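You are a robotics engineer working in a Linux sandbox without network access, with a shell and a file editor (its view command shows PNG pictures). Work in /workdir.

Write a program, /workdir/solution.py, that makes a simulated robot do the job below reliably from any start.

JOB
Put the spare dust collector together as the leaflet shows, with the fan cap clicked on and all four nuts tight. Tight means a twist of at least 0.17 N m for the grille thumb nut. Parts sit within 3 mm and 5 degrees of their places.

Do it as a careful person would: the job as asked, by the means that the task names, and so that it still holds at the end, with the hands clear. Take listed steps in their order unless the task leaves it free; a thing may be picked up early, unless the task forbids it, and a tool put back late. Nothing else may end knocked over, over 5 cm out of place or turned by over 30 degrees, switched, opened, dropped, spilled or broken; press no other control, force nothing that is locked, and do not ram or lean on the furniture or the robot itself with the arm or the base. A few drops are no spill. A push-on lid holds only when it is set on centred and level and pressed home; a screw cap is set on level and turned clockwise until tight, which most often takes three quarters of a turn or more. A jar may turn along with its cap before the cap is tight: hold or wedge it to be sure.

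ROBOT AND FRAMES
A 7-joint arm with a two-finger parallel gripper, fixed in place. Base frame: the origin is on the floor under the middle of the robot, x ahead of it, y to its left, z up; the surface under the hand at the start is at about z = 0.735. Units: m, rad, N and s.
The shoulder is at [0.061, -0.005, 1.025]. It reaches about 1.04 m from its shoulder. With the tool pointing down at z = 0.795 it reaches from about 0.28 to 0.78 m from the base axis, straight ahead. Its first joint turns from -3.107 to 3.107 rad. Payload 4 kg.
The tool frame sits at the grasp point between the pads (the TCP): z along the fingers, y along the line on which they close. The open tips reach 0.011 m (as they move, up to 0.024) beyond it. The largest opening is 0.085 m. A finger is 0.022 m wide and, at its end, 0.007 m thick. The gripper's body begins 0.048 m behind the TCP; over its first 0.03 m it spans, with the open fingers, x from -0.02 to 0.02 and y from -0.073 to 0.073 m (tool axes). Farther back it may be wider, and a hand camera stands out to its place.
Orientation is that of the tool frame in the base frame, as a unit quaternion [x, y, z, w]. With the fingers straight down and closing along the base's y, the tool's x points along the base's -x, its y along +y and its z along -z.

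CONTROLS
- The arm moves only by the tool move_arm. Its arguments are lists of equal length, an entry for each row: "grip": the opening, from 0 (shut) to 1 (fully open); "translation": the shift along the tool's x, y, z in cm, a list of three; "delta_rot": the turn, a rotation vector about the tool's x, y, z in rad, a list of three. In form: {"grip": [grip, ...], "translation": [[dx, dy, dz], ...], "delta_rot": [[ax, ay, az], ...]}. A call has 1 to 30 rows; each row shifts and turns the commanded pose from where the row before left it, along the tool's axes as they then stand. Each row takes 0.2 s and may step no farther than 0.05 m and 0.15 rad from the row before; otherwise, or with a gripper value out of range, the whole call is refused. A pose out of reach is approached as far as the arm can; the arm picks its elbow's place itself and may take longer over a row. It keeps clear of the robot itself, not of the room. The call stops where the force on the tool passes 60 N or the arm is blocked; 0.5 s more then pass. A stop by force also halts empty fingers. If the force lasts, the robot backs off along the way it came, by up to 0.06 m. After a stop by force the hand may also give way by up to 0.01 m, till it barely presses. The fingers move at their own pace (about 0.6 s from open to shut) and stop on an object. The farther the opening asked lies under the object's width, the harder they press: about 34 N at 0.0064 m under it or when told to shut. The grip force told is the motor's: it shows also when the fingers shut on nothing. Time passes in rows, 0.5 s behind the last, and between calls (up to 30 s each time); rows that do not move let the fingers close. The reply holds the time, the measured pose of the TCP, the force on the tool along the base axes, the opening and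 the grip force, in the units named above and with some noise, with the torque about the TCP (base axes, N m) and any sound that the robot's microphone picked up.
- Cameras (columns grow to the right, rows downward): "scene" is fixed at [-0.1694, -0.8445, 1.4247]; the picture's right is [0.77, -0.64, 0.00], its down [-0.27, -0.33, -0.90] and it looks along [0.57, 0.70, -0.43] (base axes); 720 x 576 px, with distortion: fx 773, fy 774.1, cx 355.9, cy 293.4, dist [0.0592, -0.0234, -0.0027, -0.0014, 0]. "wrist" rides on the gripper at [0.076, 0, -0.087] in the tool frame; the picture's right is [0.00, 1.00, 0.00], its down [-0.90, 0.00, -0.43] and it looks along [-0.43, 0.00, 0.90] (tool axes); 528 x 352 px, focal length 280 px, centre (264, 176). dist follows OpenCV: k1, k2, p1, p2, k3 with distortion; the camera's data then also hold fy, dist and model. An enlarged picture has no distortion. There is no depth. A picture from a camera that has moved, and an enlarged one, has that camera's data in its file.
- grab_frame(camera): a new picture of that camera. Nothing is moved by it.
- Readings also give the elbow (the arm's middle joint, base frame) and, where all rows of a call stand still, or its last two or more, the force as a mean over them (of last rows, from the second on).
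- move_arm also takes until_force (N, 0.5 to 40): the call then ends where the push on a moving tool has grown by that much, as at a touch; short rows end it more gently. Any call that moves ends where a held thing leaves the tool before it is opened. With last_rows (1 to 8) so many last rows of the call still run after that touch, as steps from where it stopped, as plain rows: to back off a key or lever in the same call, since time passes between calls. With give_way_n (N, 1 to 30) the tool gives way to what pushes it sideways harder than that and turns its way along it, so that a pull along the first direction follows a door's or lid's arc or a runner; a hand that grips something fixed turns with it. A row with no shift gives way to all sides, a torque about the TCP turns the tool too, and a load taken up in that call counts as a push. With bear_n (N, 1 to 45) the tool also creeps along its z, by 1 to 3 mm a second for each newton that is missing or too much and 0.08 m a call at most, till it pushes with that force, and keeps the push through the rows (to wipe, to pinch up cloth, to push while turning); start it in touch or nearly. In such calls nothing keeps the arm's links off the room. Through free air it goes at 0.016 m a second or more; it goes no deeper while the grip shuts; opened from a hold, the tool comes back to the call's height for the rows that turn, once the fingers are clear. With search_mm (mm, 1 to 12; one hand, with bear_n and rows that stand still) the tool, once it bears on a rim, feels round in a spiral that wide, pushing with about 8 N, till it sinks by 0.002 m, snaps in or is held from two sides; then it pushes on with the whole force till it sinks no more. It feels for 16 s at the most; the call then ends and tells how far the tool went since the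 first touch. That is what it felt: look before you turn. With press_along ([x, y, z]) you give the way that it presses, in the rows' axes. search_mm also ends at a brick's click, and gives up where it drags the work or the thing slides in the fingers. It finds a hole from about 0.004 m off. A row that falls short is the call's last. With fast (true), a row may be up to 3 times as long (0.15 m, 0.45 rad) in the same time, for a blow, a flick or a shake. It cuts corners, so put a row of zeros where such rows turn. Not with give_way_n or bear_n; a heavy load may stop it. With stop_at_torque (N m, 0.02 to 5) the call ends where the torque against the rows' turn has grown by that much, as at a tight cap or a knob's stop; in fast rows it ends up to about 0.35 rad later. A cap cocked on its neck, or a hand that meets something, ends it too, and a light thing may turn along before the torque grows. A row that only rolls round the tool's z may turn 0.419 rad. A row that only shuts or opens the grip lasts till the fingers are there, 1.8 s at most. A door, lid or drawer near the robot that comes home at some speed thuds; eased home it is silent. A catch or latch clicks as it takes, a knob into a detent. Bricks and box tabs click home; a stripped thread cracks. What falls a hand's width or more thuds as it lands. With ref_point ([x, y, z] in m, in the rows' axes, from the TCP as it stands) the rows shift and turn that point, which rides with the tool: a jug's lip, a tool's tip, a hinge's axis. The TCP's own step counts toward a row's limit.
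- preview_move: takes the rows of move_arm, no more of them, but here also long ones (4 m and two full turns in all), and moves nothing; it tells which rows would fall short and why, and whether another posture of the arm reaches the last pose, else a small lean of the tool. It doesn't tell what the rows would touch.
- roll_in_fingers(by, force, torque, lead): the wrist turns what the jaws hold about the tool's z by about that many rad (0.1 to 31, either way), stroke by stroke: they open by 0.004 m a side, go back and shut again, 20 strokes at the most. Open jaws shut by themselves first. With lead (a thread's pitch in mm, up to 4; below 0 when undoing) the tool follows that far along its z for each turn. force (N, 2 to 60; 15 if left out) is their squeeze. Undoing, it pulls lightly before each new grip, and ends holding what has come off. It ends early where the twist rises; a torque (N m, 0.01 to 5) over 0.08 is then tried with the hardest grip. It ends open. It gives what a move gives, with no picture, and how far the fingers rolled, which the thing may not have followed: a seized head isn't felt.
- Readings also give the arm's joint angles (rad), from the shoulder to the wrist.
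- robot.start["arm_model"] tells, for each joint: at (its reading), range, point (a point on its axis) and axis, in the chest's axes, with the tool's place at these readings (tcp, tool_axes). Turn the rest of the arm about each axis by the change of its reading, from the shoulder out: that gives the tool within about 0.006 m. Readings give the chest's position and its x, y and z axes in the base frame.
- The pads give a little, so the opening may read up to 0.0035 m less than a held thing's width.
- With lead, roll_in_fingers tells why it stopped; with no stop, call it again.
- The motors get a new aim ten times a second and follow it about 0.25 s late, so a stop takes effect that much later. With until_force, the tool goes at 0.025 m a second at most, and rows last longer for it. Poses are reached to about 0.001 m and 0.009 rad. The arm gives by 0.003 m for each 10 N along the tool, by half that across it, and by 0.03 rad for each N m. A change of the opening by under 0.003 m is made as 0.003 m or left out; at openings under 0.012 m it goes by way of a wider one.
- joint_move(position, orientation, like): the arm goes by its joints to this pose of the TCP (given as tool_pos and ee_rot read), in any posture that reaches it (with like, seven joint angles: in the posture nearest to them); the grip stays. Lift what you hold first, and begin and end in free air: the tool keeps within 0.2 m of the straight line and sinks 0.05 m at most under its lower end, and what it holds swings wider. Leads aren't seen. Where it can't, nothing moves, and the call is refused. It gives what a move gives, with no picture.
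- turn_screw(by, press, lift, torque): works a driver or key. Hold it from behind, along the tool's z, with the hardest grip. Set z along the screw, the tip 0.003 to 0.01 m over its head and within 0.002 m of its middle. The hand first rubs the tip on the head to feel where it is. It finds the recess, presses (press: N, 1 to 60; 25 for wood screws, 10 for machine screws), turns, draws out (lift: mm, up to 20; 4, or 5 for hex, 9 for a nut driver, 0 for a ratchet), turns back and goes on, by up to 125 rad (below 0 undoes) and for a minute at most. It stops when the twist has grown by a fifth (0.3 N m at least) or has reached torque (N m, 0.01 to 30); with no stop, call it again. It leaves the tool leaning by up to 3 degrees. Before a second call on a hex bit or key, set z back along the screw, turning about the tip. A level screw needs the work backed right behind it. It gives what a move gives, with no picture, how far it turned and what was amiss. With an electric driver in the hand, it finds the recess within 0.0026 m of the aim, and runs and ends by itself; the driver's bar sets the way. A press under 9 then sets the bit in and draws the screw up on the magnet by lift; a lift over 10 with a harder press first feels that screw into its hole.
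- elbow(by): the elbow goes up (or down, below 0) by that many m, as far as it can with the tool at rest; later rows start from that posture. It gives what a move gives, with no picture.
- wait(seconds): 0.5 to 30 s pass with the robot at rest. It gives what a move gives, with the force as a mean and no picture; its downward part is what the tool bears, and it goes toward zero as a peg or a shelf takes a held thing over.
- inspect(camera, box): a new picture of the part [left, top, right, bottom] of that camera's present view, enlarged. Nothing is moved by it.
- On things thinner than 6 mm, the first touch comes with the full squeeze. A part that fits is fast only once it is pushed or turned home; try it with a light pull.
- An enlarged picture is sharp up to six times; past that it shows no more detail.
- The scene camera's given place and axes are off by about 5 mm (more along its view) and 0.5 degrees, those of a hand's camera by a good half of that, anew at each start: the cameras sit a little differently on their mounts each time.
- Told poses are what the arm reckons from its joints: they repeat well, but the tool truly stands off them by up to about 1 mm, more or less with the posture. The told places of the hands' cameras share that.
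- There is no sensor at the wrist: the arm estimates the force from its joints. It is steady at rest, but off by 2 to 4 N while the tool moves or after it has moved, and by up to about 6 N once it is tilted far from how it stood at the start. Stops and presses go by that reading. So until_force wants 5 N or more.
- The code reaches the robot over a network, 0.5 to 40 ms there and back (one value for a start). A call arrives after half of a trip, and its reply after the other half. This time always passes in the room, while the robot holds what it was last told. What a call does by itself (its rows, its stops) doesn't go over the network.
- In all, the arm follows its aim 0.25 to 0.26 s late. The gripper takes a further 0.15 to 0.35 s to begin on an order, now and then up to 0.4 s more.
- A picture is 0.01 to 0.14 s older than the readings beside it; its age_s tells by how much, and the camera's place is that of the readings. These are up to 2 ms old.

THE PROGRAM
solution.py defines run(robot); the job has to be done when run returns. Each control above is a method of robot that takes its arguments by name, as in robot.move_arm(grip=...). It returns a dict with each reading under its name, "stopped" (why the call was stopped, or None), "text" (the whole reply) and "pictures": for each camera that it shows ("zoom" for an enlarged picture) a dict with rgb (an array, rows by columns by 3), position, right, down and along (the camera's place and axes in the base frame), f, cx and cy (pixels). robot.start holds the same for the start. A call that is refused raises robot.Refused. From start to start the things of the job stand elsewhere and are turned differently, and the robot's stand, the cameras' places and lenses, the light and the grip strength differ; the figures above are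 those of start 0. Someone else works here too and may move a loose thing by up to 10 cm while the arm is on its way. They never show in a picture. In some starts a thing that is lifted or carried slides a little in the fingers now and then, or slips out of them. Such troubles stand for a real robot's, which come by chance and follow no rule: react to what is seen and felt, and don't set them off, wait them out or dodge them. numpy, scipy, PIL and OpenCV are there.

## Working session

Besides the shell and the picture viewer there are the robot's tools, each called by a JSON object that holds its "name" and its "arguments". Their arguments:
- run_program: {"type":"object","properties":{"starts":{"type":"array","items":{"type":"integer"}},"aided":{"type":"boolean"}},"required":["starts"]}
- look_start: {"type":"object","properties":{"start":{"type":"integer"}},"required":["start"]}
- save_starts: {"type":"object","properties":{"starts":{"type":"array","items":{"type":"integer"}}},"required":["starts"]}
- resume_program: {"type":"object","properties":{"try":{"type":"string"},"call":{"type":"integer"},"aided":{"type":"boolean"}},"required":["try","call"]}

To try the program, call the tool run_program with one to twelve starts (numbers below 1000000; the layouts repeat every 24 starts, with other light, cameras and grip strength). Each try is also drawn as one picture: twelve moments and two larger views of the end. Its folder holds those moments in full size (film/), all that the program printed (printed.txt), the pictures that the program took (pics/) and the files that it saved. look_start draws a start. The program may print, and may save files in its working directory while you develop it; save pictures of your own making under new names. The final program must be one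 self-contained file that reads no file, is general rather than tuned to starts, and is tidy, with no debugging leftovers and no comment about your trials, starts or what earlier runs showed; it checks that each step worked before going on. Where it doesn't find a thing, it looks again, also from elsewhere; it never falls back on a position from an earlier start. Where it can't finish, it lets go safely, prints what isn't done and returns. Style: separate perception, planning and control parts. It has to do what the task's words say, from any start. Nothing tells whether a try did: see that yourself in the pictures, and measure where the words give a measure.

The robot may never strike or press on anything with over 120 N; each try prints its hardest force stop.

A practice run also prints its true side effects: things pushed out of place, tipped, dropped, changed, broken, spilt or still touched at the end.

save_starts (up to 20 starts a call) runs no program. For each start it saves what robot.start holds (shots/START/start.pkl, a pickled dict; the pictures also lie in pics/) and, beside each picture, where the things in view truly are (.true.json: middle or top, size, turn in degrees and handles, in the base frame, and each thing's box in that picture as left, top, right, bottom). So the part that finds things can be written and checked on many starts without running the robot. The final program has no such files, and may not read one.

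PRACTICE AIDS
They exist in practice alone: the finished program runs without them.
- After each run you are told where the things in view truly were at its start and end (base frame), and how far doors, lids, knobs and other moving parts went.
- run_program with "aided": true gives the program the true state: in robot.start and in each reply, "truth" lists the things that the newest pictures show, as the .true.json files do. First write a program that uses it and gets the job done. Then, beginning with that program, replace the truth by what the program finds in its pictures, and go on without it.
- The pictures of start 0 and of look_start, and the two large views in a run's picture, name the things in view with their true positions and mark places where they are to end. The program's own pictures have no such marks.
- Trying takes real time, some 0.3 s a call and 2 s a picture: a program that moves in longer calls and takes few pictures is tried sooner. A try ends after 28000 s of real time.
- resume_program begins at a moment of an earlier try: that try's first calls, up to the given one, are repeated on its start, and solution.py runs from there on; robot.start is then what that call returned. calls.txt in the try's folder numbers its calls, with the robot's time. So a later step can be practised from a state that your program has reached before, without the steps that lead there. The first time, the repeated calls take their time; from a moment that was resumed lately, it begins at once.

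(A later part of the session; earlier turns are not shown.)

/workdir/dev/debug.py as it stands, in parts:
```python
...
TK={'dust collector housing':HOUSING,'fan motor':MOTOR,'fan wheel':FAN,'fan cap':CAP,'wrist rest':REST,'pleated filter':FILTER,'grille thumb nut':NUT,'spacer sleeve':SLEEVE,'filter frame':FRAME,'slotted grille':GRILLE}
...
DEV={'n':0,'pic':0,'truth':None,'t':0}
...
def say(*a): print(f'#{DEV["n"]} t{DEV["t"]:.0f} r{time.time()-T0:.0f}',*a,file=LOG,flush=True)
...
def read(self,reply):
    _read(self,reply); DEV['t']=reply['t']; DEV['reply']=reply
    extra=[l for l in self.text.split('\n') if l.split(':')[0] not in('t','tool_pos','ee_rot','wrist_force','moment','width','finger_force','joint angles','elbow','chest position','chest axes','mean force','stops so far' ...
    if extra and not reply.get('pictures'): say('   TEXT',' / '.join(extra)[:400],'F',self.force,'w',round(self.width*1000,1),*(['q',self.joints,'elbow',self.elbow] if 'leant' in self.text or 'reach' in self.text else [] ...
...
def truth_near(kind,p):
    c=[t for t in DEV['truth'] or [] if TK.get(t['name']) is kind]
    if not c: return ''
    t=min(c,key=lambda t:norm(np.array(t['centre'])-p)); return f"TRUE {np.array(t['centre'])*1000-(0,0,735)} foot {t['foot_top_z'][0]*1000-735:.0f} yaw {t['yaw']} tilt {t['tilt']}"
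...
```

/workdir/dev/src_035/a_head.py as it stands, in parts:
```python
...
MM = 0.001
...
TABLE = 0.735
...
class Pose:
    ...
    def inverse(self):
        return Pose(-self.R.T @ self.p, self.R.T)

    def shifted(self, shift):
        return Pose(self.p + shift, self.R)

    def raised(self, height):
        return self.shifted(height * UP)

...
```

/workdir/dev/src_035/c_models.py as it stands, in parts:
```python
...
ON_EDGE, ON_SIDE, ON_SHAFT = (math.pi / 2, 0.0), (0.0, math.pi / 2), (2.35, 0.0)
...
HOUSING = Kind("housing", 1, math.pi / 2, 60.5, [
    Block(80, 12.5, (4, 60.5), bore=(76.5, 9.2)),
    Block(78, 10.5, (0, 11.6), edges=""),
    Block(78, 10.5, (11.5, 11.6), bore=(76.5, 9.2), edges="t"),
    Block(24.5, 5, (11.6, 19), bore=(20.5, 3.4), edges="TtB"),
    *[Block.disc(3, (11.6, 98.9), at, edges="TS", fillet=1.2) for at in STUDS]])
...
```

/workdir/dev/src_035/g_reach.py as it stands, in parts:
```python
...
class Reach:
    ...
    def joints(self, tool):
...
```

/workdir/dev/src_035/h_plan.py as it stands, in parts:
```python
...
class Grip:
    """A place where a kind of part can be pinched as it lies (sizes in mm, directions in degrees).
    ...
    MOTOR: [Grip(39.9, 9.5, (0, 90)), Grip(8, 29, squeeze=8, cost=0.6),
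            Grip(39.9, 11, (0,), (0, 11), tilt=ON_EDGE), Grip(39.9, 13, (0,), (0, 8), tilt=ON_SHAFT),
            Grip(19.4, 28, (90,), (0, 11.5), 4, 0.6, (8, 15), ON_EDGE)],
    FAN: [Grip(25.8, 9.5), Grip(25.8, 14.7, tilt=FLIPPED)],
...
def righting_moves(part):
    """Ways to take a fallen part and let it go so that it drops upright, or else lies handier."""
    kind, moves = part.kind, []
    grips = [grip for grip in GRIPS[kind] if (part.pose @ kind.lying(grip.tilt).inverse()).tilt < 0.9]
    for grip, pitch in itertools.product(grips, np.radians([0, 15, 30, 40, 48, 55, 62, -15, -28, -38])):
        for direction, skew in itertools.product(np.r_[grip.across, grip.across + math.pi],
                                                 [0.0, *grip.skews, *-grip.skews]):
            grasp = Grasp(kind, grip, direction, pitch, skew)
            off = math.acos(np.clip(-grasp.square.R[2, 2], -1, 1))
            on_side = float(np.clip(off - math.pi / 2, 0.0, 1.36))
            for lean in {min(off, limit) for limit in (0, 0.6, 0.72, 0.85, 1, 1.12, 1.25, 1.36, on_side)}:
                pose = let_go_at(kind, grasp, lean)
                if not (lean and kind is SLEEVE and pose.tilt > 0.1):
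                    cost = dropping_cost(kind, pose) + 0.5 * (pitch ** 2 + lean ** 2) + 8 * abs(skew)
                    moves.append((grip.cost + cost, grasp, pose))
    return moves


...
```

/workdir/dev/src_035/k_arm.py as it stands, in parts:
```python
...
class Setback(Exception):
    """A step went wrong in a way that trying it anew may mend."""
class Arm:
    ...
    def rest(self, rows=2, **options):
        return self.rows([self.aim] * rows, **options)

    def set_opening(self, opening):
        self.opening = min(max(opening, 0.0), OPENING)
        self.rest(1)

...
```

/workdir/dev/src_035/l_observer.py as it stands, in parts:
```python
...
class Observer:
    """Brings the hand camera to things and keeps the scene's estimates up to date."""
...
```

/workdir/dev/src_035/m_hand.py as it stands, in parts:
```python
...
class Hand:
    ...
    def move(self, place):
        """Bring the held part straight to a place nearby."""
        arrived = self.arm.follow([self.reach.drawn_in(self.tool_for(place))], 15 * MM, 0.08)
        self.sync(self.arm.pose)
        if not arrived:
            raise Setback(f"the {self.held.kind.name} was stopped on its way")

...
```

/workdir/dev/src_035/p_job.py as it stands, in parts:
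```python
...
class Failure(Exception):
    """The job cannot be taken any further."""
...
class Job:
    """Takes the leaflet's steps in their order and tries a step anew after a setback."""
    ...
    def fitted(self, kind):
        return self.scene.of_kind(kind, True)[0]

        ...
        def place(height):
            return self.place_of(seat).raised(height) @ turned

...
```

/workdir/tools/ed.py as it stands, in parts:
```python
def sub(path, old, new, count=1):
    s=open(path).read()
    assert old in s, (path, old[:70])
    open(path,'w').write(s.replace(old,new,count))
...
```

```bash
cd /workdir && export OMP_NUM_THREADS=1 OPENBLAS_NUM_THREADS=1 && ALL=1 python3 tools/t_sus.py dev/src_035/f_find.py runs/029_start101/loc173.pkl; grep -n -E "^#1(7[0-9]|8[0-9]) " runs/029_start101/log.txt | cut -c1-170; python3 tools/show.py view/top.png 3 0.8 029_start101:173 029_start101:175 029_start101:177
```

```text
029_start101 173 sleeve  tilt 180 z 25 10s n 0 rank [] <<< 
0 / 1 mean 10.1s max 10.1s
59:#172 t286 r268 elbow {'by': 0.07648961250378616} swivel 0.83 -> 0.22 [-0.55  0.76 -1.26] [-0.12  0.45 -0.41] moved 0.6 dt 2.4
60:#177 t289 r281 trace False spacer sleeve near [480.05 191.99 844.77] TRUE [482. 271.  25.] foot 0 yaw 153.0 tilt 180
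61:#185 t306 r292 examine 0.96 spacer sleeve mid [482.03 271.21  24.97] y5 t0 TRUE [482. 271.  25.] foot 0 yaw 153.0 tilt 180
62:#187 t312 r296   match v187 thumb nut: sup 0.00 share 0.00 d [0. 0. 0.] [0. 0. 0.] surprise -1.0 [382.6 -306.0 2.1 y-0.3 t0.1]
63:#187 t312 r296 take SETBACK the thumb nut is not where it was
64:#187 t312 r296 HARNESS setback thumb nut the thumb nut is not where it was
65:#187 t312 r296 put_back 
```

View /workdir/view/top.png

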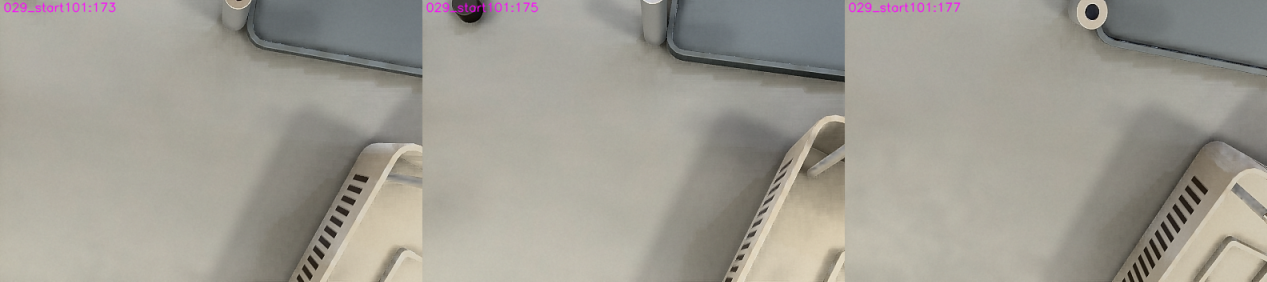

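```bash
cd /workdir && cmp solution.py dev/final_034.py && diff -r dev/src_035 src
```

```text
diff -r dev/src_035/f_find.py src/f_find.py
132a133,134
>     if kind is MOTOR:
>         leaning += [tuple(step * yawed(roll)[:2, 0]) for roll in (-0.5, 0.5) for step in (0.6, 1.2, 1.8, 2.35)]
168c170,171
<                 and has_tones(kind, pose, views[0], others)):
---
>                 and has_tones(kind, pose, views[0], others)
>                 and settled(Part(kind, pose, None), others, 14 * MM)):
```

```bash
cd /workdir && cat > dev/dropmany.py <<'EOF'
# ---- dev harness: let small parts fall over the housing again and again, then let the job recover ----
TRIES=14
_measure=Job.measure_seat
def measure_seat(self,seat):
    part=self.hand.held
    if part is not None and DROPS.get(part.kind,0)>0:
        DROPS[part.kind]-=1
        rng=np.random.default_rng(int(abs(self.arm.joints.sum())*1e6))
        H=self.fitted(HOUSING).pose
        while True:
            at=rng.uniform(-78,78,2)*MM
            if np.abs(at).max()>12*MM: break
        pose=part.pose.shifted((H(np.r_[at,0])-part.middle)*(1,1,0))
        self.hand.move(part.pose.raised(TABLE+0.13-part.pose.p[2]))
        self.hand.move(pose.raised(TABLE+0.13-pose.p[2]))
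        say('DROP',part.kind.name,at*1000)
        self.arm.set_opening(self.arm.width+12*MM); self.arm.rest(4)
        raise Setback('dropped on purpose')
    return _measure(self,seat)
Job.measure_seat=measure_seat
def dump(job,name):
    s=job.scene
    pickle.dump(dict(parts=[(p.kind.name,p.pose.p,p.pose.R,p.fitted) for p in s.parts],ground=s.ground.map,known=s.ground.known,stand=s.stand and (s.stand.place.p,s.stand.place.R,s.stand.half),
        start={k:job.arm.robot.start[k] for k in ('arm_model','chest position','chest axes')},truth=DEV['truth']),open(f'{name}{DEV["n"]:03d}.pkl','wb'))
_choose=Job.choose; STUCK=[0]
def choose(self,seat):
    dump(self,'choose')
    try: r=_choose(self,seat)
    except Setback as e:
        if 'cannot be taken' in str(e):
            dump(self,'stuck'); STUCK[0]+=1
            if STUCK[0]>1: raise Failure(str(e))
        raise
    STUCK[0]=0
    return r
Job.choose=choose
_survey=Observer.survey
def survey(self,kinds,near=None):
    if near is not None and kinds!=[HOUSING]:
        say('SURVEY',kinds[0].name,truth_near(kinds[0],self.scene.parts[0].middle))
        if any(TK.get(t['name']) is kinds[0] and np.abs(self.scene.parts[0].pose.inverse()(t['centre'])[:2]).max()<0.08 and t['centre'][2]<0.765 for t in DEV['truth']): raise Failure('not seen in the housing')
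    return _survey(self,kinds,near)
Observer.survey=survey
_leaflet=leaflet
def leaflet():
    seats=_leaflet()
    return seats[:1+max(k for k,s in enumerate(seats[:4]) if s.kind in DROPS)]
EOF
echo 'DROPS={MOTOR:4,FAN:3}' > dev/drops.py
python3 - <<'EOF'
exec(open('tools/ed.py').read())
sub('src/h_plan.py','''            Grip(39.9, 11, (0,), (0, 11), tilt=ON_EDGE), Grip(39.9, 13, (0,), (0, 8), tilt=ON_SHAFT),
''','''            Grip(39.9, 11, (0,), (0, 11), skews=(8, 15), tilt=ON_EDGE),
            Grip(39.9, 13, (0,), (0, 8), skews=(8, 15), tilt=ON_SHAFT),
''')
sub('src/h_plan.py','''.inverse()).tilt < 0.9]''','''.inverse()).tilt < 1.2]''')
EOF
tools/build.sh dev/debug.py dev/drops.py dev/dropmany.py
```

```text
2482 solution.py
```

{"name": "run_program", "arguments": {"starts": [216,217,218,219,221,222,223,226,227,229,230,231], "aided": true}}

```text
start 216: the program ran to its end; ended at 1132 s after 738 calls; force stops 0; side effects: none; picture: runs/036_start216/film.png
truly, at the start (base frame, m): dust collector housing middle [0.65, 0.175, 0.784], turned -173.0 degrees; fan motor middle [0.539, 0.423, 0.76], turned -89.0 degrees; fan wheel middle [0.656, 0.455, 0.747], turned -35.0 degrees; spacer sleeve middle [0.708, 0.003, 0.764], turned 108.0 degrees; spacer sleeve middle [0.727, -0.074, 0.764], turned 99.0 degrees; spacer sleeve middle [0.726, 0.304, 0.76], turned 115.0 degrees; spacer sleeve middle [0.614, -0.155, 0.764], turned 71.0 degrees; filter frame middle [0.681, 0.615, 0.75], turned -89.0 degrees; pleated filter middle [0.539, 0.615, 0.747], turned 1.0 degrees; pleated filter middle [0.519, -0.131, 0.747], turned -38.0 degrees; slotted grille middle [0.745, -0.202, 0.756], turned -169.0 degrees; wrist rest middle [0.751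, 0.449, 0.751], turned -89.0 degrees; fan cap middle [0.502, 0.568, 0.744], turned 144.0 degrees; grille thumb nut middle [0.578, 0.016, 0.746], turned -92.0 degrees; grille thumb nut middle [0.597, -0.05, 0.746], turned 73.0 degrees; grille thumb nut middle [0.522, 0.017, 0.746], turned -92.0 degrees
truly, at the end (base frame, m): dust collector housing middle [0.652, 0.176, 0.784], turned -174.0 degrees; fan motor middle [0.653, 0.176, 0.768], turned 96.0 degrees; fan wheel middle [0.652, 0.176, 0.775], turned -122.0 degrees; spacer sleeve middle [0.708, 0.003, 0.764], turned 108.0 degrees; spacer sleeve middle [0.727, -0.074, 0.764], turned 99.0 degrees; spacer sleeve middle [0.726, 0.304, 0.76], turned 115.0 degrees; spacer sleeve middle [0.614, -0.155, 0.764], turned 71.0 degrees; filter frame middle [0.681, 0.615, 0.75], turned -89.0 degrees; pleated filter middle [0.539, 0.615, 0.747], turned 1.0 degrees; pleated filter middle [0.519, -0.131, 0.747], turned -38.0 degrees; slotted grille middle [0.745, -0.202, 0.756], turned -169.0 degrees; wrist rest middle [0.751, 0.449, 0.751], turned -89.0 degrees; fan cap middle [0.502, 0.568, 0.744], turned 144.0 degrees; grille thumb nut middle [0.578, 0.016, 0.746], turned -92.0 degrees; grille thumb nut middle [0.597, -0.05, 0.746], turned 73.0 degrees; grille thumb nut middle [0.522, 0.017, 0.746], turned -92.0 degrees
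The dust collector is assembled.

start 217: the program ran to its end; ended at 707 s after 401 calls; force stops 0; side effects: none; picture: runs/036_start217/film.png
truly, at the start (base frame, m): dust collector housing middle [0.555, 0.133, 0.784], turned 137.0 degrees; fan motor middle [0.444, 0.389, 0.757], turned 31.0 degrees; fan wheel middle [0.679, 0.379, 0.747], turned -90.0 degrees; spacer sleeve middle [0.718, 0.066, 0.76], turned 23.0 degrees; spacer sleeve middle [0.687, -0.14, 0.764], turned -46.0 degrees; spacer sleeve middle [0.736, 0.157, 0.76], turned 2.0 degrees; spacer sleeve middle [0.582, -0.232, 0.764], turned -132.0 degrees; filter frame middle [0.695, 0.548, 0.75], turned -90.0 degrees; pleated filter middle [0.553, 0.55, 0.747], turned 0.0 degrees; pleated filter middle [0.52, -0.274, 0.747], turned 0.0 degrees; slotted grille middle [0.695, -0.248, 0.756], turned -90.0 degrees; wrist rest middle [0.763, 0.382, 0.751], turned -90.0 degrees; fan cap middle [0.443, 0.525, 0.74], turned -137.0 degrees; grille thumb nut middle [0.593, -0.058, 0.746], turned 127.0 degrees; grille thumb nut middle [0.741, -0.102, 0.746], turned 116.0 degrees; grille thumb nut middle [0.537, -0.048, 0.746], turned -90.0 degrees
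truly, at the end (base frame, m): dust collector housing middle [0.556, 0.132, 0.784], turned 137.0 degrees; fan motor middle [0.211, 0.124, 0.755], turned 145.0 degrees; fan wheel middle [0.679, 0.379, 0.747], turned -90.0 degrees; spacer sleeve middle [0.718, 0.066, 0.76], turned 23.0 degrees; spacer sleeve middle [0.687, -0.14, 0.764], turned -46.0 degrees; spacer sleeve middle [0.736, 0.157, 0.76], turned 2.0 degrees; spacer sleeve middle [0.582, -0.232, 0.764], turned -132.0 degrees; filter frame middle [0.695, 0.548, 0.75], turned -90.0 degrees; pleated filter middle [0.553, 0.55, 0.747], turned 0.0 degrees; pleated filter middle [0.52, -0.274, 0.747], turned 0.0 degrees; slotted grille middle [0.695, -0.248, 0.756], turned -90.0 degrees; wrist rest middle [0.763, 0.382, 0.751], turned -90.0 degrees; fan cap middle [0.443, 0.525, 0.74], turned -137.0 degrees; grille thumb nut middle [0.593, -0.058, 0.746], turned 127.0 degrees; grille thumb nut middle [0.741, -0.102, 0.746], turned 116.0 degrees; grille thumb nut middle [0.537, -0.048, 0.746], turned -90.0 degrees
Stopped: no motor was found.
Not done: motor, fan wheel.

start 218: the program ran to its end; ended at 707 s after 505 calls; force stops 0; side effects: none; picture: runs/036_start218/film.png
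truly, at the start (base frame, m): dust collector housing middle [0.567, 0.167, 0.784], turned 174.0 degrees; fan motor middle [0.537, 0.488, 0.76], turned -1.0 degrees; fan wheel middle [0.679, 0.379, 0.748], turned -90.0 degrees; spacer sleeve middle [0.705, 0.008, 0.76], turned 166.0 degrees; spacer sleeve middle [0.747, -0.13, 0.764], turned 175.0 degrees; spacer sleeve middle [0.781, 0.078, 0.76], turned -62.0 degrees; spacer sleeve middle [0.711, -0.139, 0.764], turned -32.0 degrees; filter frame middle [0.695, 0.548, 0.75], turned -90.0 degrees; pleated filter middle [0.42, 0.322, 0.743], turned -139.0 degrees; pleated filter middle [0.553, -0.265, 0.747], turned 0.0 degrees; slotted grille middle [0.706, -0.272, 0.756], turned 107.0 degrees; wrist rest middle [0.763, 0.382, 0.751], turned -90.0 degrees; fan cap middle [0.548, 0.547, 0.744], turned -149.0 degrees; grille thumb nut middle [0.593, -0.048, 0.746], turned -90.0 degrees; grille thumb nut middle [0.593, -0.106, 0.746], turned -90.0 degrees; grille thumb nut middle [0.392, -0.024, 0.742], turned 128.0 degrees
truly, at the end (base frame, m): dust collector housing middle [0.566, 0.167, 0.784], turned 174.0 degrees; fan motor middle [0.567, 0.167, 0.767], turned 174.0 degrees; fan wheel middle [0.567, 0.166, 0.774], turned -31.0 degrees; spacer sleeve middle [0.705, 0.008, 0.76], turned 166.0 degrees; spacer sleeve middle [0.747, -0.13, 0.764], turned 175.0 degrees; spacer sleeve middle [0.781, 0.078, 0.76], turned -62.0 degrees; spacer sleeve middle [0.711, -0.139, 0.764], turned -32.0 degrees; filter frame middle [0.695, 0.548, 0.75], turned -90.0 degrees; pleated filter middle [0.42, 0.322, 0.743], turned -139.0 degrees; pleated filter middle [0.553, -0.265, 0.747], turned 0.0 degrees; slotted grille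 middle [0.706, -0.272, 0.756], turned 107.0 degrees; wrist rest middle [0.763, 0.382, 0.751], turned -90.0 degrees; fan cap middle [0.548, 0.547, 0.744], turned -149.0 degrees; grille thumb nut middle [0.593, -0.048, 0.746], turned -90.0 degrees; grille thumb nut middle [0.593, -0.106, 0.746], turned -90.0 degrees; grille thumb nut middle [0.392, -0.024, 0.742], turned 128.0 degrees
The dust collector is assembled.

start 219: the program ran to its end; ended at 627 s after 410 calls; force stops 0; side effects: none; picture: runs/036_start219/film.png
truly, at the start (base frame, m): dust collector housing middle [0.618, 0.128, 0.784], turned -164.0 degrees; fan motor middle [0.554, 0.551, 0.76], turned -45.0 degrees; fan wheel middle [0.651, 0.396, 0.748], turned 174.0 degrees; spacer sleeve middle [0.729, 0.005, 0.76], turned -39.0 degrees; spacer sleeve middle [0.626, -0.185, 0.764], turned 111.0 degrees; spacer sleeve middle [0.761, -0.036, 0.764], turned -133.0 degrees; spacer sleeve middle [0.776, -0.079, 0.764], turned -175.0 degrees; filter frame middle [0.695, 0.548, 0.75], turned -90.0 degrees; pleated filter middle [0.439, 0.353, 0.743], turned 157.0 degrees; pleated filter middle [0.531, -0.29, 0.747], turned 13.0 degrees; slotted grille middle [0.752, -0.255, 0.756], turned -86.0 degrees; wrist rest middle [0.763, 0.382, 0.751], turned -90.0 degrees; fan cap middle [0.441, 0.537, 0.74], turned 38.0 degrees; grille thumb nut middle [0.593, -0.048, 0.746], turned -90.0 degrees; grille thumb nut middle [0.746, -0.137, 0.746], turned 131.0 degrees; grille thumb nut middle [0.523, -0.21, 0.746], turned -146.0 degrees
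truly, at the end (base frame, m): dust collector housing middle [0.619, 0.128, 0.784], turned -164.0 degrees; fan motor middle [0.618, 0.127, 0.768], turned 16.0 degrees; fan wheel middle [0.619, 0.127, 0.775], turned 42.0 degrees; spacer sleeve middle [0.729, 0.005, 0.76], turned -39.0 degrees; spacer sleeve middle [0.626, -0.185, 0.764], turned 111.0 degrees; spacer sleeve middle [0.761, -0.036, 0.764], turned -133.0 degrees; spacer sleeve middle [0.776, -0.079, 0.764], turned -175.0 degrees; filter frame middle [0.695, 0.548, 0.75], turned -90.0 degrees; pleated filter middle [0.439, 0.353, 0.743], turned 157.0 degrees; pleated filter middle [0.531, -0.29, 0.747], turned 13.0 degrees; slotted grille middle [0.752, -0.255, 0.756], turned -86.0 degrees; wrist rest middle [0.763, 0.382, 0.751], turned -90.0 degrees; fan cap middle [0.441, 0.537, 0.74], turned 38.0 degrees; grille thumb nut middle [0.593, -0.048, 0.746], turned -90.0 degrees; grille thumb nut middle [0.746, -0.137, 0.746], turned 131.0 degrees; grille thumb nut middle [0.523, -0.21, 0.746], turned -146.0 degrees
The dust collector is assembled.

start 221: the program ran to its end; ended at 830 s after 497 calls; force stops 0; side effects: none; picture: runs/036_start221/film.png
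truly, at the start (base frame, m): dust collector housing middle [0.638, 0.111, 0.784], turned -17.0 degrees; fan motor middle [0.338, 0.408, 0.757], turned -126.0 degrees; fan wheel middle [0.625, 0.327, 0.747], turned -101.0 degrees; spacer sleeve middle [0.773, 0.107, 0.76], turned 170.0 degrees; spacer sleeve middle [0.589, -0.179, 0.764], turned 52.0 degrees; spacer sleeve middle [0.771, -0.081, 0.764], turned 73.0 degrees; spacer sleeve middle [0.691, -0.144, 0.764], turned 167.0 degrees; filter frame middle [0.695, 0.498, 0.75], turned -90.0 degrees; pleated filter middle [0.562, 0.513, 0.747], turned 15.0 degrees; pleated filter middle [0.562, -0.29, 0.747], turned -80.0 degrees; slotted grille middle [0.732, -0.315, 0.756], turned 79.0 degrees; wrist rest middle [0.763, 0.332, 0.751], turned -90.0 degrees; fan cap middle [0.347, 0.271, 0.74], turned -57.0 degrees; grille thumb nut middle [0.593, -0.098, 0.746], turned -90.0 degrees; grille thumb nut middle [0.596, -0.217, 0.746], turned -179.0 degrees; grille thumb nut middle [0.382, -0.307, 0.742], turned 180.0 degrees
truly, at the end (base frame, m): dust collector housing middle [0.639, 0.111, 0.784], turned -17.0 degrees; fan motor middle [0.64, 0.111, 0.768], turned -17.0 degrees; fan wheel middle [0.655, 0.06, 0.793], turned -32.0 degrees; spacer sleeve middle [0.795, 0.156, 0.743], turned 159.0 degrees; spacer sleeve middle [0.589, -0.179, 0.764], turned 52.0 degrees; spacer sleeve middle [0.771, -0.081, 0.764], turned 73.0 degrees; spacer sleeve middle [0.691, -0.144, 0.764], turned 167.0 degrees; filter frame middle [0.695, 0.498, 0.75], turned -90.0 degrees; pleated filter middle [0.562, 0.513, 0.747], turned 15.0 degrees; pleated filter middle [0.562, -0.29, 0.747], turned -80.0 degrees; slotted grille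 middle [0.732, -0.315, 0.756], turned 79.0 degrees; wrist rest middle [0.763, 0.332, 0.751], turned -90.0 degrees; fan cap middle [0.347, 0.271, 0.74], turned -57.0 degrees; grille thumb nut middle [0.593, -0.098, 0.746], turned -90.0 degrees; grille thumb nut middle [0.596, -0.217, 0.746], turned -179.0 degrees; grille thumb nut middle [0.382, -0.307, 0.742], turned 180.0 degrees
Stopped: no fan wheel was found.
Not done: fan wheel.

start 222: the program ran to its end; ended at 769 s after 492 calls; force stops 0; side effects: dc motor was dropped, not set down; picture: runs/036_start222/film.png
truly, at the start (base frame, m): dust collector housing middle [0.643, 0.08, 0.784], turned 146.0 degrees; fan motor middle [0.41, 0.28, 0.757], turned -7.0 degrees; fan wheel middle [0.679, 0.329, 0.747], turned -90.0 degrees; spacer sleeve middle [0.776, -0.111, 0.764], turned -136.0 degrees; spacer sleeve middle [0.684, -0.159, 0.764], turned -169.0 degrees; spacer sleeve middle [0.65, -0.083, 0.764], turned 124.0 degrees; spacer sleeve middle [0.73, -0.147, 0.764], turned 84.0 degrees; filter frame middle [0.695, 0.498, 0.75], turned -90.0 degrees; pleated filter middle [0.57, 0.456, 0.747], turned -13.0 degrees; pleated filter middle [0.565, -0.337, 0.747], turned -158.0 degrees; slotted grille middle [0.728, -0.322, 0.756], turned -157.0 degrees; wrist rest middle [0.763, 0.332, 0.751], turned -90.0 degrees; fan cap middle [0.428, 0.47, 0.74], turned -141.0 degrees; grille thumb nut middle [0.593, -0.098, 0.746], turned -90.0 degrees; grille thumb nut middle [0.593, -0.156, 0.746], turned -90.0 degrees; grille thumb nut middle [0.546, -0.196, 0.746], turned 10.0 degrees
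truly, at the end (base frame, m): dust collector housing middle [0.643, 0.08, 0.784], turned 146.0 degrees; fan motor middle [0.643, 0.08, 0.768], turned -34.0 degrees; fan wheel middle [0.644, 0.081, 0.775], turned 44.0 degrees; spacer sleeve middle [0.776, -0.111, 0.764], turned -136.0 degrees; spacer sleeve middle [0.684, -0.159, 0.764], turned -169.0 degrees; spacer sleeve middle [0.65, -0.083, 0.764], turned 124.0 degrees; spacer sleeve middle [0.73, -0.147, 0.764], turned 84.0 degrees; filter frame middle [0.695, 0.498, 0.75], turned -90.0 degrees; pleated filter middle [0.57, 0.456, 0.747], turned -13.0 degrees; pleated filter middle [0.565, -0.337, 0.747], turned -158.0 degrees; slotted grille middle [0.728, -0.322, 0.756], turned -157.0 degrees; wrist rest middle [0.763, 0.332, 0.751], turned -90.0 degrees; fan cap middle [0.428, 0.47, 0.74], turned -141.0 degrees; grille thumb nut middle [0.593, -0.098, 0.746], turned -90.0 degrees; grille thumb nut middle [0.593, -0.156, 0.746], turned -90.0 degrees; grille thumb nut middle [0.546, -0.196, 0.746], turned 10.0 degrees
The dust collector is assembled.

start 223: the program ran to its end; ended at 487 s after 290 calls; force stops 0; side effects: none; picture: runs/036_start223/film.png
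truly, at the start (base frame, m): dust collector housing middle [0.58, 0.161, 0.784], turned -89.0 degrees; fan motor middle [0.382, 0.378, 0.757], turned 1.0 degrees; fan wheel middle [0.679, 0.379, 0.747], turned -90.0 degrees; spacer sleeve middle [0.597, 0.032, 0.76], turned 43.0 degrees; spacer sleeve middle [0.592, -0.152, 0.764], turned -141.0 degrees; spacer sleeve middle [0.728, 0.184, 0.76], turned -47.0 degrees; spacer sleeve middle [0.691, -0.16, 0.764], turned 173.0 degrees; filter frame middle [0.695, 0.548, 0.75], turned -90.0 degrees; pleated filter middle [0.553, 0.55, 0.747], turned 0.0 degrees; pleated filter middle [0.522, -0.276, 0.747], turned -5.0 degrees; slotted grille middle [0.664, -0.271, 0.756], turned -95.0 degrees; wrist rest middle [0.763, 0.382, 0.751], turned -90.0 degrees; fan cap middle [0.452, 0.343, 0.74], turned 64.0 degrees; grille thumb nut middle [0.507, 0.004, 0.742], turned 32.0 degrees; grille thumb nut middle [0.697, -0.11, 0.746], turned -180.0 degrees; grille thumb nut middle [0.548, -0.183, 0.746], turned -5.0 degrees
truly, at the end (base frame, m): dust collector housing middle [0.58, 0.161, 0.784], turned -89.0 degrees; fan motor middle [0.531, 0.141, 0.766], turned 6.0 degrees; fan wheel middle [0.679, 0.379, 0.747], turned -90.0 degrees; spacer sleeve middle [0.597, 0.032, 0.76], turned 43.0 degrees; spacer sleeve middle [0.592, -0.152, 0.764], turned -141.0 degrees; spacer sleeve middle [0.728, 0.184, 0.76], turned -47.0 degrees; spacer sleeve middle [0.691, -0.16, 0.764], turned 173.0 degrees; filter frame middle [0.695, 0.548, 0.75], turned -90.0 degrees; pleated filter middle [0.553, 0.55, 0.747], turned 0.0 degrees; pleated filter middle [0.522, -0.276, 0.747], turned -5.0 degrees; slotted grille middle [0.664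, -0.271, 0.756], turned -95.0 degrees; wrist rest middle [0.763, 0.382, 0.751], turned -90.0 degrees; fan cap middle [0.452, 0.343, 0.74], turned 64.0 degrees; grille thumb nut middle [0.507, 0.004, 0.742], turned 32.0 degrees; grille thumb nut middle [0.697, -0.11, 0.746], turned -180.0 degrees; grille thumb nut middle [0.548, -0.183, 0.746], turned -5.0 degrees
Stopped: the motor cannot be taken.
Not done: motor, fan wheel.

start 226: the program ran to its end; ended at 332 s after 221 calls; force stops 0; side effects: none; picture: runs/036_start226/film.png
truly, at the start (base frame, m): dust collector housing middle [0.588, 0.104, 0.784], turned -42.0 degrees; fan motor middle [0.583, 0.424, 0.76], turned -92.0 degrees; fan wheel middle [0.717, 0.332, 0.748], turned -92.0 degrees; spacer sleeve middle [0.766, 0.069, 0.76], turned 163.0 degrees; spacer sleeve middle [0.738, -0.133, 0.764], turned 63.0 degrees; spacer sleeve middle [0.738, -0.001, 0.76], turned -39.0 degrees; spacer sleeve middle [0.666, -0.134, 0.764], turned -80.0 degrees; filter frame middle [0.738, 0.5, 0.75], turned -92.0 degrees; pleated filter middle [0.586, 0.546, 0.747], turned 147.0 degrees; pleated filter middle [0.603, -0.315, 0.747], turned 0.0 degrees; slotted grille middle [0.752, -0.254, 0.756], turned -97.0 degrees; wrist rest middle [0.8, 0.332, 0.751], turned -92.0 degrees; fan cap middle [0.516, 0.331, 0.74], turned 161.0 degrees; grille thumb nut middle [0.643, -0.098, 0.746], turned -90.0 degrees; grille thumb nut middle [0.629, -0.195, 0.746], turned -19.0 degrees; grille thumb nut middle [0.594, -0.074, 0.746], turned -22.0 degrees
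truly, at the end (base frame, m): dust collector housing middle [0.589, 0.105, 0.784], turned -42.0 degrees; fan motor middle [0.655, 0.122, 0.761], turned -126.0 degrees; fan wheel middle [0.717, 0.332, 0.747], turned -92.0 degrees; spacer sleeve middle [0.766, 0.069, 0.76], turned 163.0 degrees; spacer sleeve middle [0.738, -0.133, 0.764], turned 63.0 degrees; spacer sleeve middle [0.738, -0.001, 0.76], turned -39.0 degrees; spacer sleeve middle [0.666, -0.134, 0.764], turned -80.0 degrees; filter frame middle [0.738, 0.5, 0.75], turned -92.0 degrees; pleated filter middle [0.586, 0.546, 0.747], turned 147.0 degrees; pleated filter middle [0.603, -0.315, 0.747], turned 0.0 degrees; slotted grille middle [0.752, -0.254, 0.756], turned -97.0 degrees; wrist rest middle [0.8, 0.332, 0.751], turned -92.0 degrees; fan cap middle [0.516, 0.331, 0.74], turned 161.0 degrees; grille thumb nut middle [0.643, -0.098, 0.746], turned -90.0 degrees; grille thumb nut middle [0.629, -0.195, 0.746], turned -19.0 degrees; grille thumb nut middle [0.594, -0.074, 0.746], turned -22.0 degrees
Stopped: not seen in the housing.
Not done: motor, fan wheel.

start 227: the program ran to its end; ended at 181 s after 105 calls; force stops 0; side effects: none; picture: runs/036_start227/film.png
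truly, at the start (base frame, m): dust collector housing middle [0.604, 0.233, 0.784], turned -96.0 degrees; fan motor middle [0.395, 0.457, 0.757], turned -82.0 degrees; fan wheel middle [0.67, 0.42, 0.747], turned 14.0 degrees; spacer sleeve middle [0.612, 0.097, 0.76], turned 21.0 degrees; spacer sleeve middle [0.616, -0.056, 0.764], turned 102.0 degrees; spacer sleeve middle [0.734, 0.165, 0.76], turned -174.0 degrees; spacer sleeve middle [0.724, -0.064, 0.764], turned 124.0 degrees; filter frame middle [0.695, 0.598, 0.75], turned -90.0 degrees; pleated filter middle [0.539, 0.567, 0.747], turned 150.0 degrees; pleated filter middle [0.507, -0.188, 0.747], turned -179.0 degrees; slotted grille middle [0.753, -0.215, 0.756], turned 179.0 degrees; wrist rest middle [0.763, 0.432, 0.751], turned -90.0 degrees; fan cap middle [0.429, 0.372, 0.74], turned -176.0 degrees; grille thumb nut middle [0.58, 0.01, 0.746], turned 122.0 degrees; grille thumb nut middle [0.582, -0.061, 0.746], turned -91.0 degrees; grille thumb nut middle [0.536, -0.014, 0.746], turned 176.0 degrees
truly, at the end (base frame, m): dust collector housing middle [0.604, 0.233, 0.784], turned -96.0 degrees; fan motor middle [0.613, 0.28, 0.766], turned 156.0 degrees; fan wheel middle [0.67, 0.42, 0.747], turned 14.0 degrees; spacer sleeve middle [0.612, 0.097, 0.76], turned 21.0 degrees; spacer sleeve middle [0.616, -0.056, 0.764], turned 102.0 degrees; spacer sleeve middle [0.734, 0.165, 0.76], turned -174.0 degrees; spacer sleeve middle [0.724, -0.064, 0.764], turned 124.0 degrees; filter frame middle [0.695, 0.598, 0.75], turned -90.0 degrees; pleated filter middle [0.539, 0.567, 0.747], turned 150.0 degrees; pleated filter middle [0.507, -0.188, 0.747], turned -179.0 degrees; slotted grille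 middle [0.753, -0.215, 0.756], turned 179.0 degrees; wrist rest middle [0.763, 0.432, 0.751], turned -90.0 degrees; fan cap middle [0.429, 0.372, 0.74], turned -176.0 degrees; grille thumb nut middle [0.58, 0.01, 0.746], turned 122.0 degrees; grille thumb nut middle [0.582, -0.061, 0.746], turned -91.0 degrees; grille thumb nut middle [0.536, -0.014, 0.746], turned 176.0 degrees
Stopped: the motor cannot be taken.
Not done: motor, fan wheel.

start 229: the program ran to its end; ended at 235 s after 139 calls; force stops 0; side effects: none; picture: runs/036_start229/film.png
truly, at the start (base frame, m): dust collector housing middle [0.647, 0.129, 0.784], turned -1.0 degrees; fan motor middle [0.55, 0.358, 0.76], turned -90.0 degrees; fan wheel middle [0.679, 0.379, 0.747], turned -90.0 degrees; spacer sleeve middle [0.638, -0.028, 0.764], turned 68.0 degrees; spacer sleeve middle [0.633, -0.09, 0.764], turned -180.0 degrees; spacer sleeve middle [0.705, 0.251, 0.76], turned -25.0 degrees; spacer sleeve middle [0.628, -0.128, 0.764], turned -68.0 degrees; filter frame middle [0.695, 0.548, 0.75], turned -90.0 degrees; pleated filter middle [0.553, 0.55, 0.747], turned 0.0 degrees; pleated filter middle [0.567, -0.232, 0.747], turned -17.0 degrees; slotted grille middle [0.695, -0.248, 0.756], turned -90.0 degrees; wrist rest middle [0.763, 0.382, 0.751], turned -90.0 degrees; fan cap middle [0.445, 0.521, 0.74], turned -169.0 degrees; grille thumb nut middle [0.589, 0.011, 0.742], turned 12.0 degrees; grille thumb nut middle [0.676, -0.138, 0.746], turned -38.0 degrees; grille thumb nut middle [0.426, -0.025, 0.742], turned -128.0 degrees
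truly, at the end (base frame, m): dust collector housing middle [0.647, 0.129, 0.784], turned -1.0 degrees; fan motor middle [0.609, 0.177, 0.761], turned 124.0 degrees; fan wheel middle [0.679, 0.379, 0.747], turned -90.0 degrees; spacer sleeve middle [0.638, -0.028, 0.764], turned 68.0 degrees; spacer sleeve middle [0.633, -0.09, 0.764], turned -180.0 degrees; spacer sleeve middle [0.705, 0.251, 0.76], turned -25.0 degrees; spacer sleeve middle [0.628, -0.128, 0.764], turned -68.0 degrees; filter frame middle [0.695, 0.548, 0.75], turned -90.0 degrees; pleated filter middle [0.553, 0.55, 0.747], turned 0.0 degrees; pleated filter middle [0.567, -0.232, 0.747], turned -17.0 degrees; slotted grille middle [0.695, -0.248, 0.756], turned -90.0 degrees; wrist rest middle [0.763, 0.382, 0.751], turned -90.0 degrees; fan cap middle [0.445, 0.521, 0.74], turned -169.0 degrees; grille thumb nut middle [0.589, 0.011, 0.742], turned 12.0 degrees; grille thumb nut middle [0.676, -0.138, 0.746], turned -38.0 degrees; grille thumb nut middle [0.426, -0.025, 0.742], turned -128.0 degrees
Stopped: not seen in the housing.
Not done: motor, fan wheel.

start 230: the program ran to its end; ended at 870 s after 538 calls; force stops 0; side effects: dc motor was dropped, not set down; picture: runs/036_start230/film.png
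truly, at the start (base frame, m): dust collector housing middle [0.596, 0.112, 0.784], turned -174.0 degrees; fan motor middle [0.556, 0.378, 0.76], turned 156.0 degrees; fan wheel middle [0.679, 0.329, 0.747], turned -90.0 degrees; spacer sleeve middle [0.73, 0.112, 0.76], turned 142.0 degrees; spacer sleeve middle [0.768, -0.15, 0.764], turned -176.0 degrees; spacer sleeve middle [0.757, -0.012, 0.76], turned -162.0 degrees; spacer sleeve middle [0.662, -0.189, 0.764], turned -118.0 degrees; filter frame middle [0.695, 0.498, 0.75], turned -90.0 degrees; pleated filter middle [0.553, 0.5, 0.747], turned 0.0 degrees; pleated filter middle [0.56, -0.239, 0.747], turned 8.0 degrees; slotted grille middle [0.725, -0.316, 0.756], turned -7.0 degrees; wrist rest middle [0.763, 0.332, 0.751], turned -90.0 degrees; fan cap middle [0.397, 0.381, 0.74], turned 131.0 degrees; grille thumb nut middle [0.626, -0.159, 0.746], turned -95.0 degrees; grille thumb nut middle [0.705, -0.132, 0.746], turned -105.0 degrees; grille thumb nut middle [0.498, -0.323, 0.746], turned -133.0 degrees
truly, at the end (base frame, m): dust collector housing middle [0.596, 0.112, 0.784], turned -174.0 degrees; fan motor middle [0.596, 0.112, 0.767], turned 6.0 degrees; fan wheel middle [0.597, 0.111, 0.774], turned -18.0 degrees; spacer sleeve middle [0.73, 0.112, 0.76], turned 142.0 degrees; spacer sleeve middle [0.768, -0.15, 0.764], turned -176.0 degrees; spacer sleeve middle [0.757, -0.012, 0.76], turned -162.0 degrees; spacer sleeve middle [0.662, -0.189, 0.764], turned -118.0 degrees; filter frame middle [0.695, 0.498, 0.75], turned -90.0 degrees; pleated filter middle [0.553, 0.5, 0.747], turned 0.0 degrees; pleated filter middle [0.56, -0.239, 0.747], turned 8.0 degrees; slotted grille middle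 [0.725, -0.316, 0.756], turned -7.0 degrees; wrist rest middle [0.763, 0.332, 0.751], turned -90.0 degrees; fan cap middle [0.397, 0.381, 0.74], turned 131.0 degrees; grille thumb nut middle [0.626, -0.159, 0.746], turned -95.0 degrees; grille thumb nut middle [0.705, -0.132, 0.746], turned -105.0 degrees; grille thumb nut middle [0.498, -0.323, 0.746], turned -133.0 degrees
The dust collector is assembled.

start 231: the program ran to its end; ended at 563 s after 341 calls; force stops 0; side effects: none; picture: runs/036_start231/film.png
truly, at the start (base frame, m): dust collector housing middle [0.538, 0.157, 0.784], turned 132.0 degrees; fan motor middle [0.55, 0.526, 0.76], turned -94.0 degrees; fan wheel middle [0.655, 0.396, 0.748], turned -172.0 degrees; spacer sleeve middle [0.734, 0.178, 0.76], turned 70.0 degrees; spacer sleeve middle [0.631, -0.142, 0.764], turned -99.0 degrees; spacer sleeve middle [0.681, 0.262, 0.76], turned 88.0 degrees; spacer sleeve middle [0.694, -0.088, 0.764], turned -153.0 degrees; filter frame middle [0.695, 0.548, 0.75], turned -90.0 degrees; pleated filter middle [0.386, 0.335, 0.743], turned 140.0 degrees; pleated filter middle [0.545, -0.307, 0.747], turned 125.0 degrees; slotted grille middle [0.695, -0.248, 0.756], turned -90.0 degrees; wrist rest middle [0.763, 0.382, 0.751], turned -90.0 degrees; fan cap middle [0.543, 0.45, 0.744], turned 70.0 degrees; grille thumb nut middle [0.576, -0.127, 0.746], turned -95.0 degrees; grille thumb nut middle [0.766, -0.124, 0.746], turned -30.0 degrees; grille thumb nut middle [0.421, -0.014, 0.742], turned 45.0 degrees
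truly, at the end (base frame, m): dust collector housing middle [0.538, 0.157, 0.784], turned 132.0 degrees; fan motor middle [0.52, 0.205, 0.766], turned -84.0 degrees; fan wheel middle [0.655, 0.396, 0.747], turned -172.0 degrees; spacer sleeve middle [0.734, 0.178, 0.76], turned 70.0 degrees; spacer sleeve middle [0.631, -0.142, 0.764], turned -99.0 degrees; spacer sleeve middle [0.681, 0.262, 0.76], turned 88.0 degrees; spacer sleeve middle [0.694, -0.088, 0.764], turned -153.0 degrees; filter frame middle [0.695, 0.548, 0.75], turned -90.0 degrees; pleated filter middle [0.386, 0.335, 0.743], turned 140.0 degrees; pleated filter middle [0.545, -0.307, 0.747], turned 125.0 degrees; slotted grille middle [0.695, -0.248, 0.756], turned -90.0 degrees; wrist rest middle [0.763, 0.382, 0.751], turned -90.0 degrees; fan cap middle [0.543, 0.45, 0.744], turned 70.0 degrees; grille thumb nut middle [0.576, -0.127, 0.746], turned -95.0 degrees; grille thumb nut middle [0.766, -0.124, 0.746], turned -30.0 degrees; grille thumb nut middle [0.421, -0.014, 0.742], turned 45.0 degrees
Stopped: the motor cannot be taken.
Not done: motor, fan wheel.
```

```bash
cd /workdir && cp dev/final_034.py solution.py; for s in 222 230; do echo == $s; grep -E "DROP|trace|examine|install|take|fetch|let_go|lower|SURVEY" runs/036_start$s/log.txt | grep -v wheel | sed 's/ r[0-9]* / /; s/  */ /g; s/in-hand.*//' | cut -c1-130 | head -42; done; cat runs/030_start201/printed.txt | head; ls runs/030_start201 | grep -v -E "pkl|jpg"
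```

```text
== 222
#9 t10 examine 0.84 housing mid [644.05 76.74 48.54] y55 t0 TRUE [643. 80. 49.] foot 0 yaw 146.0 tilt 0
#58 t92 take motor from tilt 0 pitch 0 skew 0 at [0. 0.] w 40.1 ff 19.4 
#64 t99 DROP motor [-18.19 1.29]
#66 t101 install SETBACK dropped on purpose
#79 t132 examine 0.00 motor mid [642.72 78.85 32.71] y55 t0 TRUE [620. 96. 26.] foot -3 yaw 144.0 tilt 126
#85 t140 examine 0.94 motor mid [619.56 94.61 25.93] y-126 t126 TRUE [620. 96. 26.] foot -3 yaw 144.0 tilt 126
#85 t140 trace True 1 motor near [656.14 68.08 885.53] 
#89 t149 take motor from tilt 126 pitch -38 skew 0 at [ 0. 11.] w 40.1 ff 19.3 
#96 t162 lower left 0.6 F [0.8 3.4 3.9] lateral [0.23 0.54]
#99 t166 let_go lean 38
#112 t187 examine 0.93 motor mid [335. 344.84 19.96] y60 t90 TRUE [335. 346. 20.] foot 0 yaw -30.0 tilt 90
#112 t187 trace True 0 motor near [333.75 345.23 755.54] 
#112 t187 fetch True
#115 t194 take SETBACK the motor is not between the fingers
#115 t194 fetch SETBACK the motor is not between the fingers
#115 t194 install SETBACK the motor is not between the fingers
#129 t213 examine 0.92 motor mid [352.08 273.02 20.3 ] y70 t90 TRUE [352. 274. 20.] foot 0 yaw -21.0 tilt 90
#129 t213 trace True 0 motor near [335. 344.84 754.99] 
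#133 t225 take motor from tilt 90 pitch -38 skew 0 at [ 0. 11.] w 40.1 ff 19.9 
#140 t237 lower left -0.2 F [-0.5 0.7 1.7] lateral [ 0.12 -0.05]
#143 t241 let_go lean 34
#156 t260 examine 1.02 motor mid [336.94 437.62 21.1 ] y-0 t0 TRUE [338. 439. 22.] foot 0 yaw 180.0 tilt 0
#156 t260 trace True 0 motor near [341.03 437.5 761.11] 
#156 t260 fetch True
#162 t271 take motor from tilt 0 pitch 0 skew 0 at [0. 0.] w 40.1 ff 19.4 
#168 t281 DROP motor [ 53.35 -23.31]
#170 t283 install SETBACK dropped on purpose
#188 t320 examine 0.95 motor mid [610.33 125.72 32.17] y44 t0 TRUE [610. 127. 33.] foot 11 yaw 44.0 tilt 0
#188 t320 trace True 0 motor near [612.29 128.73 885.8 ] 
#194 t335 take motor from tilt 0 pitch 0 skew 0 at [0. 0.] w 8.0 ff 32.9 
#200 t344 lower left 0.7 F [-0.8 0.3 2.4] lateral [0.2 1.06]
#202 t347 let_go lean 0
#202 t347 fetch True
#208 t356 take motor from tilt 0 pitch 0 skew 0 at [0. 0.] w 40.1 ff 19.5 
#214 t364 DROP motor [40.86 -1.01]
#216 t367 install SETBACK dropped on purpose
#233 t399 examine 0.96 motor mid [605.84 107.49 32.17] y-132 t0 TRUE [606. 108. 33.] foot 11 yaw 138.0 tilt 0
#233 t399 trace True 0 motor near [609.43 102.3 886.07] 
#239 t409 take motor from tilt 0 pitch 0 skew 0 at [0. 0.] w 8.0 ff 33.1 
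#245 t419 lower left 0.8 F [0.3 1.2 1.6] lateral [-0.16 0.48]
#247 t422 let_go lean 0
#247 t422 fetch True
== 230
#9 t12 examine 0.93 housing mid [597.62 111.89 49.62] y6 t0 TRUE [596. 112. 49.] foot 0 yaw -174.0 tilt 0
#57 t92 take motor from tilt 0 pitch 0 skew 0 at [0. 0.] w 40.0 ff 19.0 
#63 t99 DROP motor [-3.05 63.89]
#65 t102 install SETBACK dropped on purpose
#82 t137 examine 0.85 motor mid [593.94 99.57 32.65] y4 t93 TRUE [594. 100. 33.] foot 9 yaw -167.0 tilt 93
#82 t137 trace True 0 motor near [605.91 48.13 885.66] 
#86 t149 take motor from tilt 93 pitch -15 skew 0 at [ 0. 11.] w 40.0 ff 18.6 
#94 t167 lower left -0.8 F [ 1.6 1.2 -0.7] lateral [-0.38 0.34]
#97 t171 let_go lean 48
#110 t190 examine 1.01 motor mid [332.43 462.87 21.46] y-150 t0 TRUE [332. 463. 22.] foot 0 yaw -60.0 tilt 0
#110 t190 trace True 0 motor near [328.3 468.69 762.09] 
#110 t190 fetch True
#116 t200 take motor from tilt 0 pitch 0 skew 0 at [0. 0.] w 40.0 ff 18.7 
#122 t210 DROP motor [ 6.46 -44.57]
#124 t212 install SETBACK dropped on purpose
#141 t246 examine 0.95 motor mid [590.47 161.59 32.75] y30 t0 TRUE [590. 162. 33.] foot 11 yaw -60.0 tilt 0
#141 t246 trace True 0 motor near [585.14 155.45 885.54] 
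#147 t253 take motor from tilt 0 pitch 0 skew 0 at [0. 0.] w 7.9 ff 37.9 
#153 t262 lower left 0.4 F [-0.2 1.1 3.4] lateral [0.24 0.34]
#155 t265 let_go lean 0
#155 t265 fetch True
#161 t273 take motor from tilt 0 pitch 0 skew 0 at [0. 0.] w 40.0 ff 18.4 
#167 t281 DROP motor [-55.36 -75.62]
#169 t283 install SETBACK dropped on purpose
#180 t296 trace False 0 motor near [643.61 193.64 886.11] TRUE [596. 397. 24.] foot 4 yaw -122.0 tilt 90
#180 t296 SURVEY motor TRUE [596. 397. 24.] foot 4 yaw -122.0 tilt 90
#253 t440 SURVEY motor TRUE [596. 397. 24.] foot 4 yaw -122.0 tilt 90
#265 t461 examine 0.86 motor mid [596.87 396.96 23.31] y-122 t90 TRUE [596. 397. 24.] foot 4 yaw -122.0 tilt 90
#269 t469 take motor from tilt 90 pitch 15 skew 0 at [ 0. 11.5] w 19.9 ff 18.6 
#275 t477 lower left -0.9 F [ 1.9 -0.1 1.8] lateral [ 0.06 -0.67]
#278 t482 let_go lean 48
#291 t504 examine 1.00 motor mid [419.8 476.46 21.34] y56 t0 TRUE [419. 477. 22.] foot 0 yaw -124.0 tilt 0
#291 t504 trace True 0 motor near [408.97 487.38 765.24] 
#291 t504 fetch True
#297 t514 take motor from tilt 0 pitch 0 skew 0 at [0. 0.] w 40.0 ff 18.3 
#303 t523 DROP motor [ 9.99 73.59]
#305 t525 install SETBACK dropped on purpose
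#322 t555 examine 0.92 motor mid [589.45 65.47 32.29] y5 t0 TRUE [589. 65. 33.] foot 11 yaw -85.0 tilt 0
#322 t555 trace True 0 motor near [594.56 38.64 885.59] 
#329 t568 take motor from tilt 0 pitch 21 skew 0 at [0. 0.] w 40.0 ff 18.9 
#339 t579 lower left 0.5 F [-0.2 -0.4 2.8] lateral [-0.01 0.22]
#341 t583 let_go lean 21
Stopped: the spacer sleeve does not go into its seat.
Not done: spacer sleeve, spacer sleeve, spacer sleeve, spacer sleeve, filter frame, filter, filter, grille, thumb nut, thumb nut, thumb nut, thumb nut, wrist rest.
calls.txt
film
film.png
log.txt
pics
printed.txt
solution.py
```

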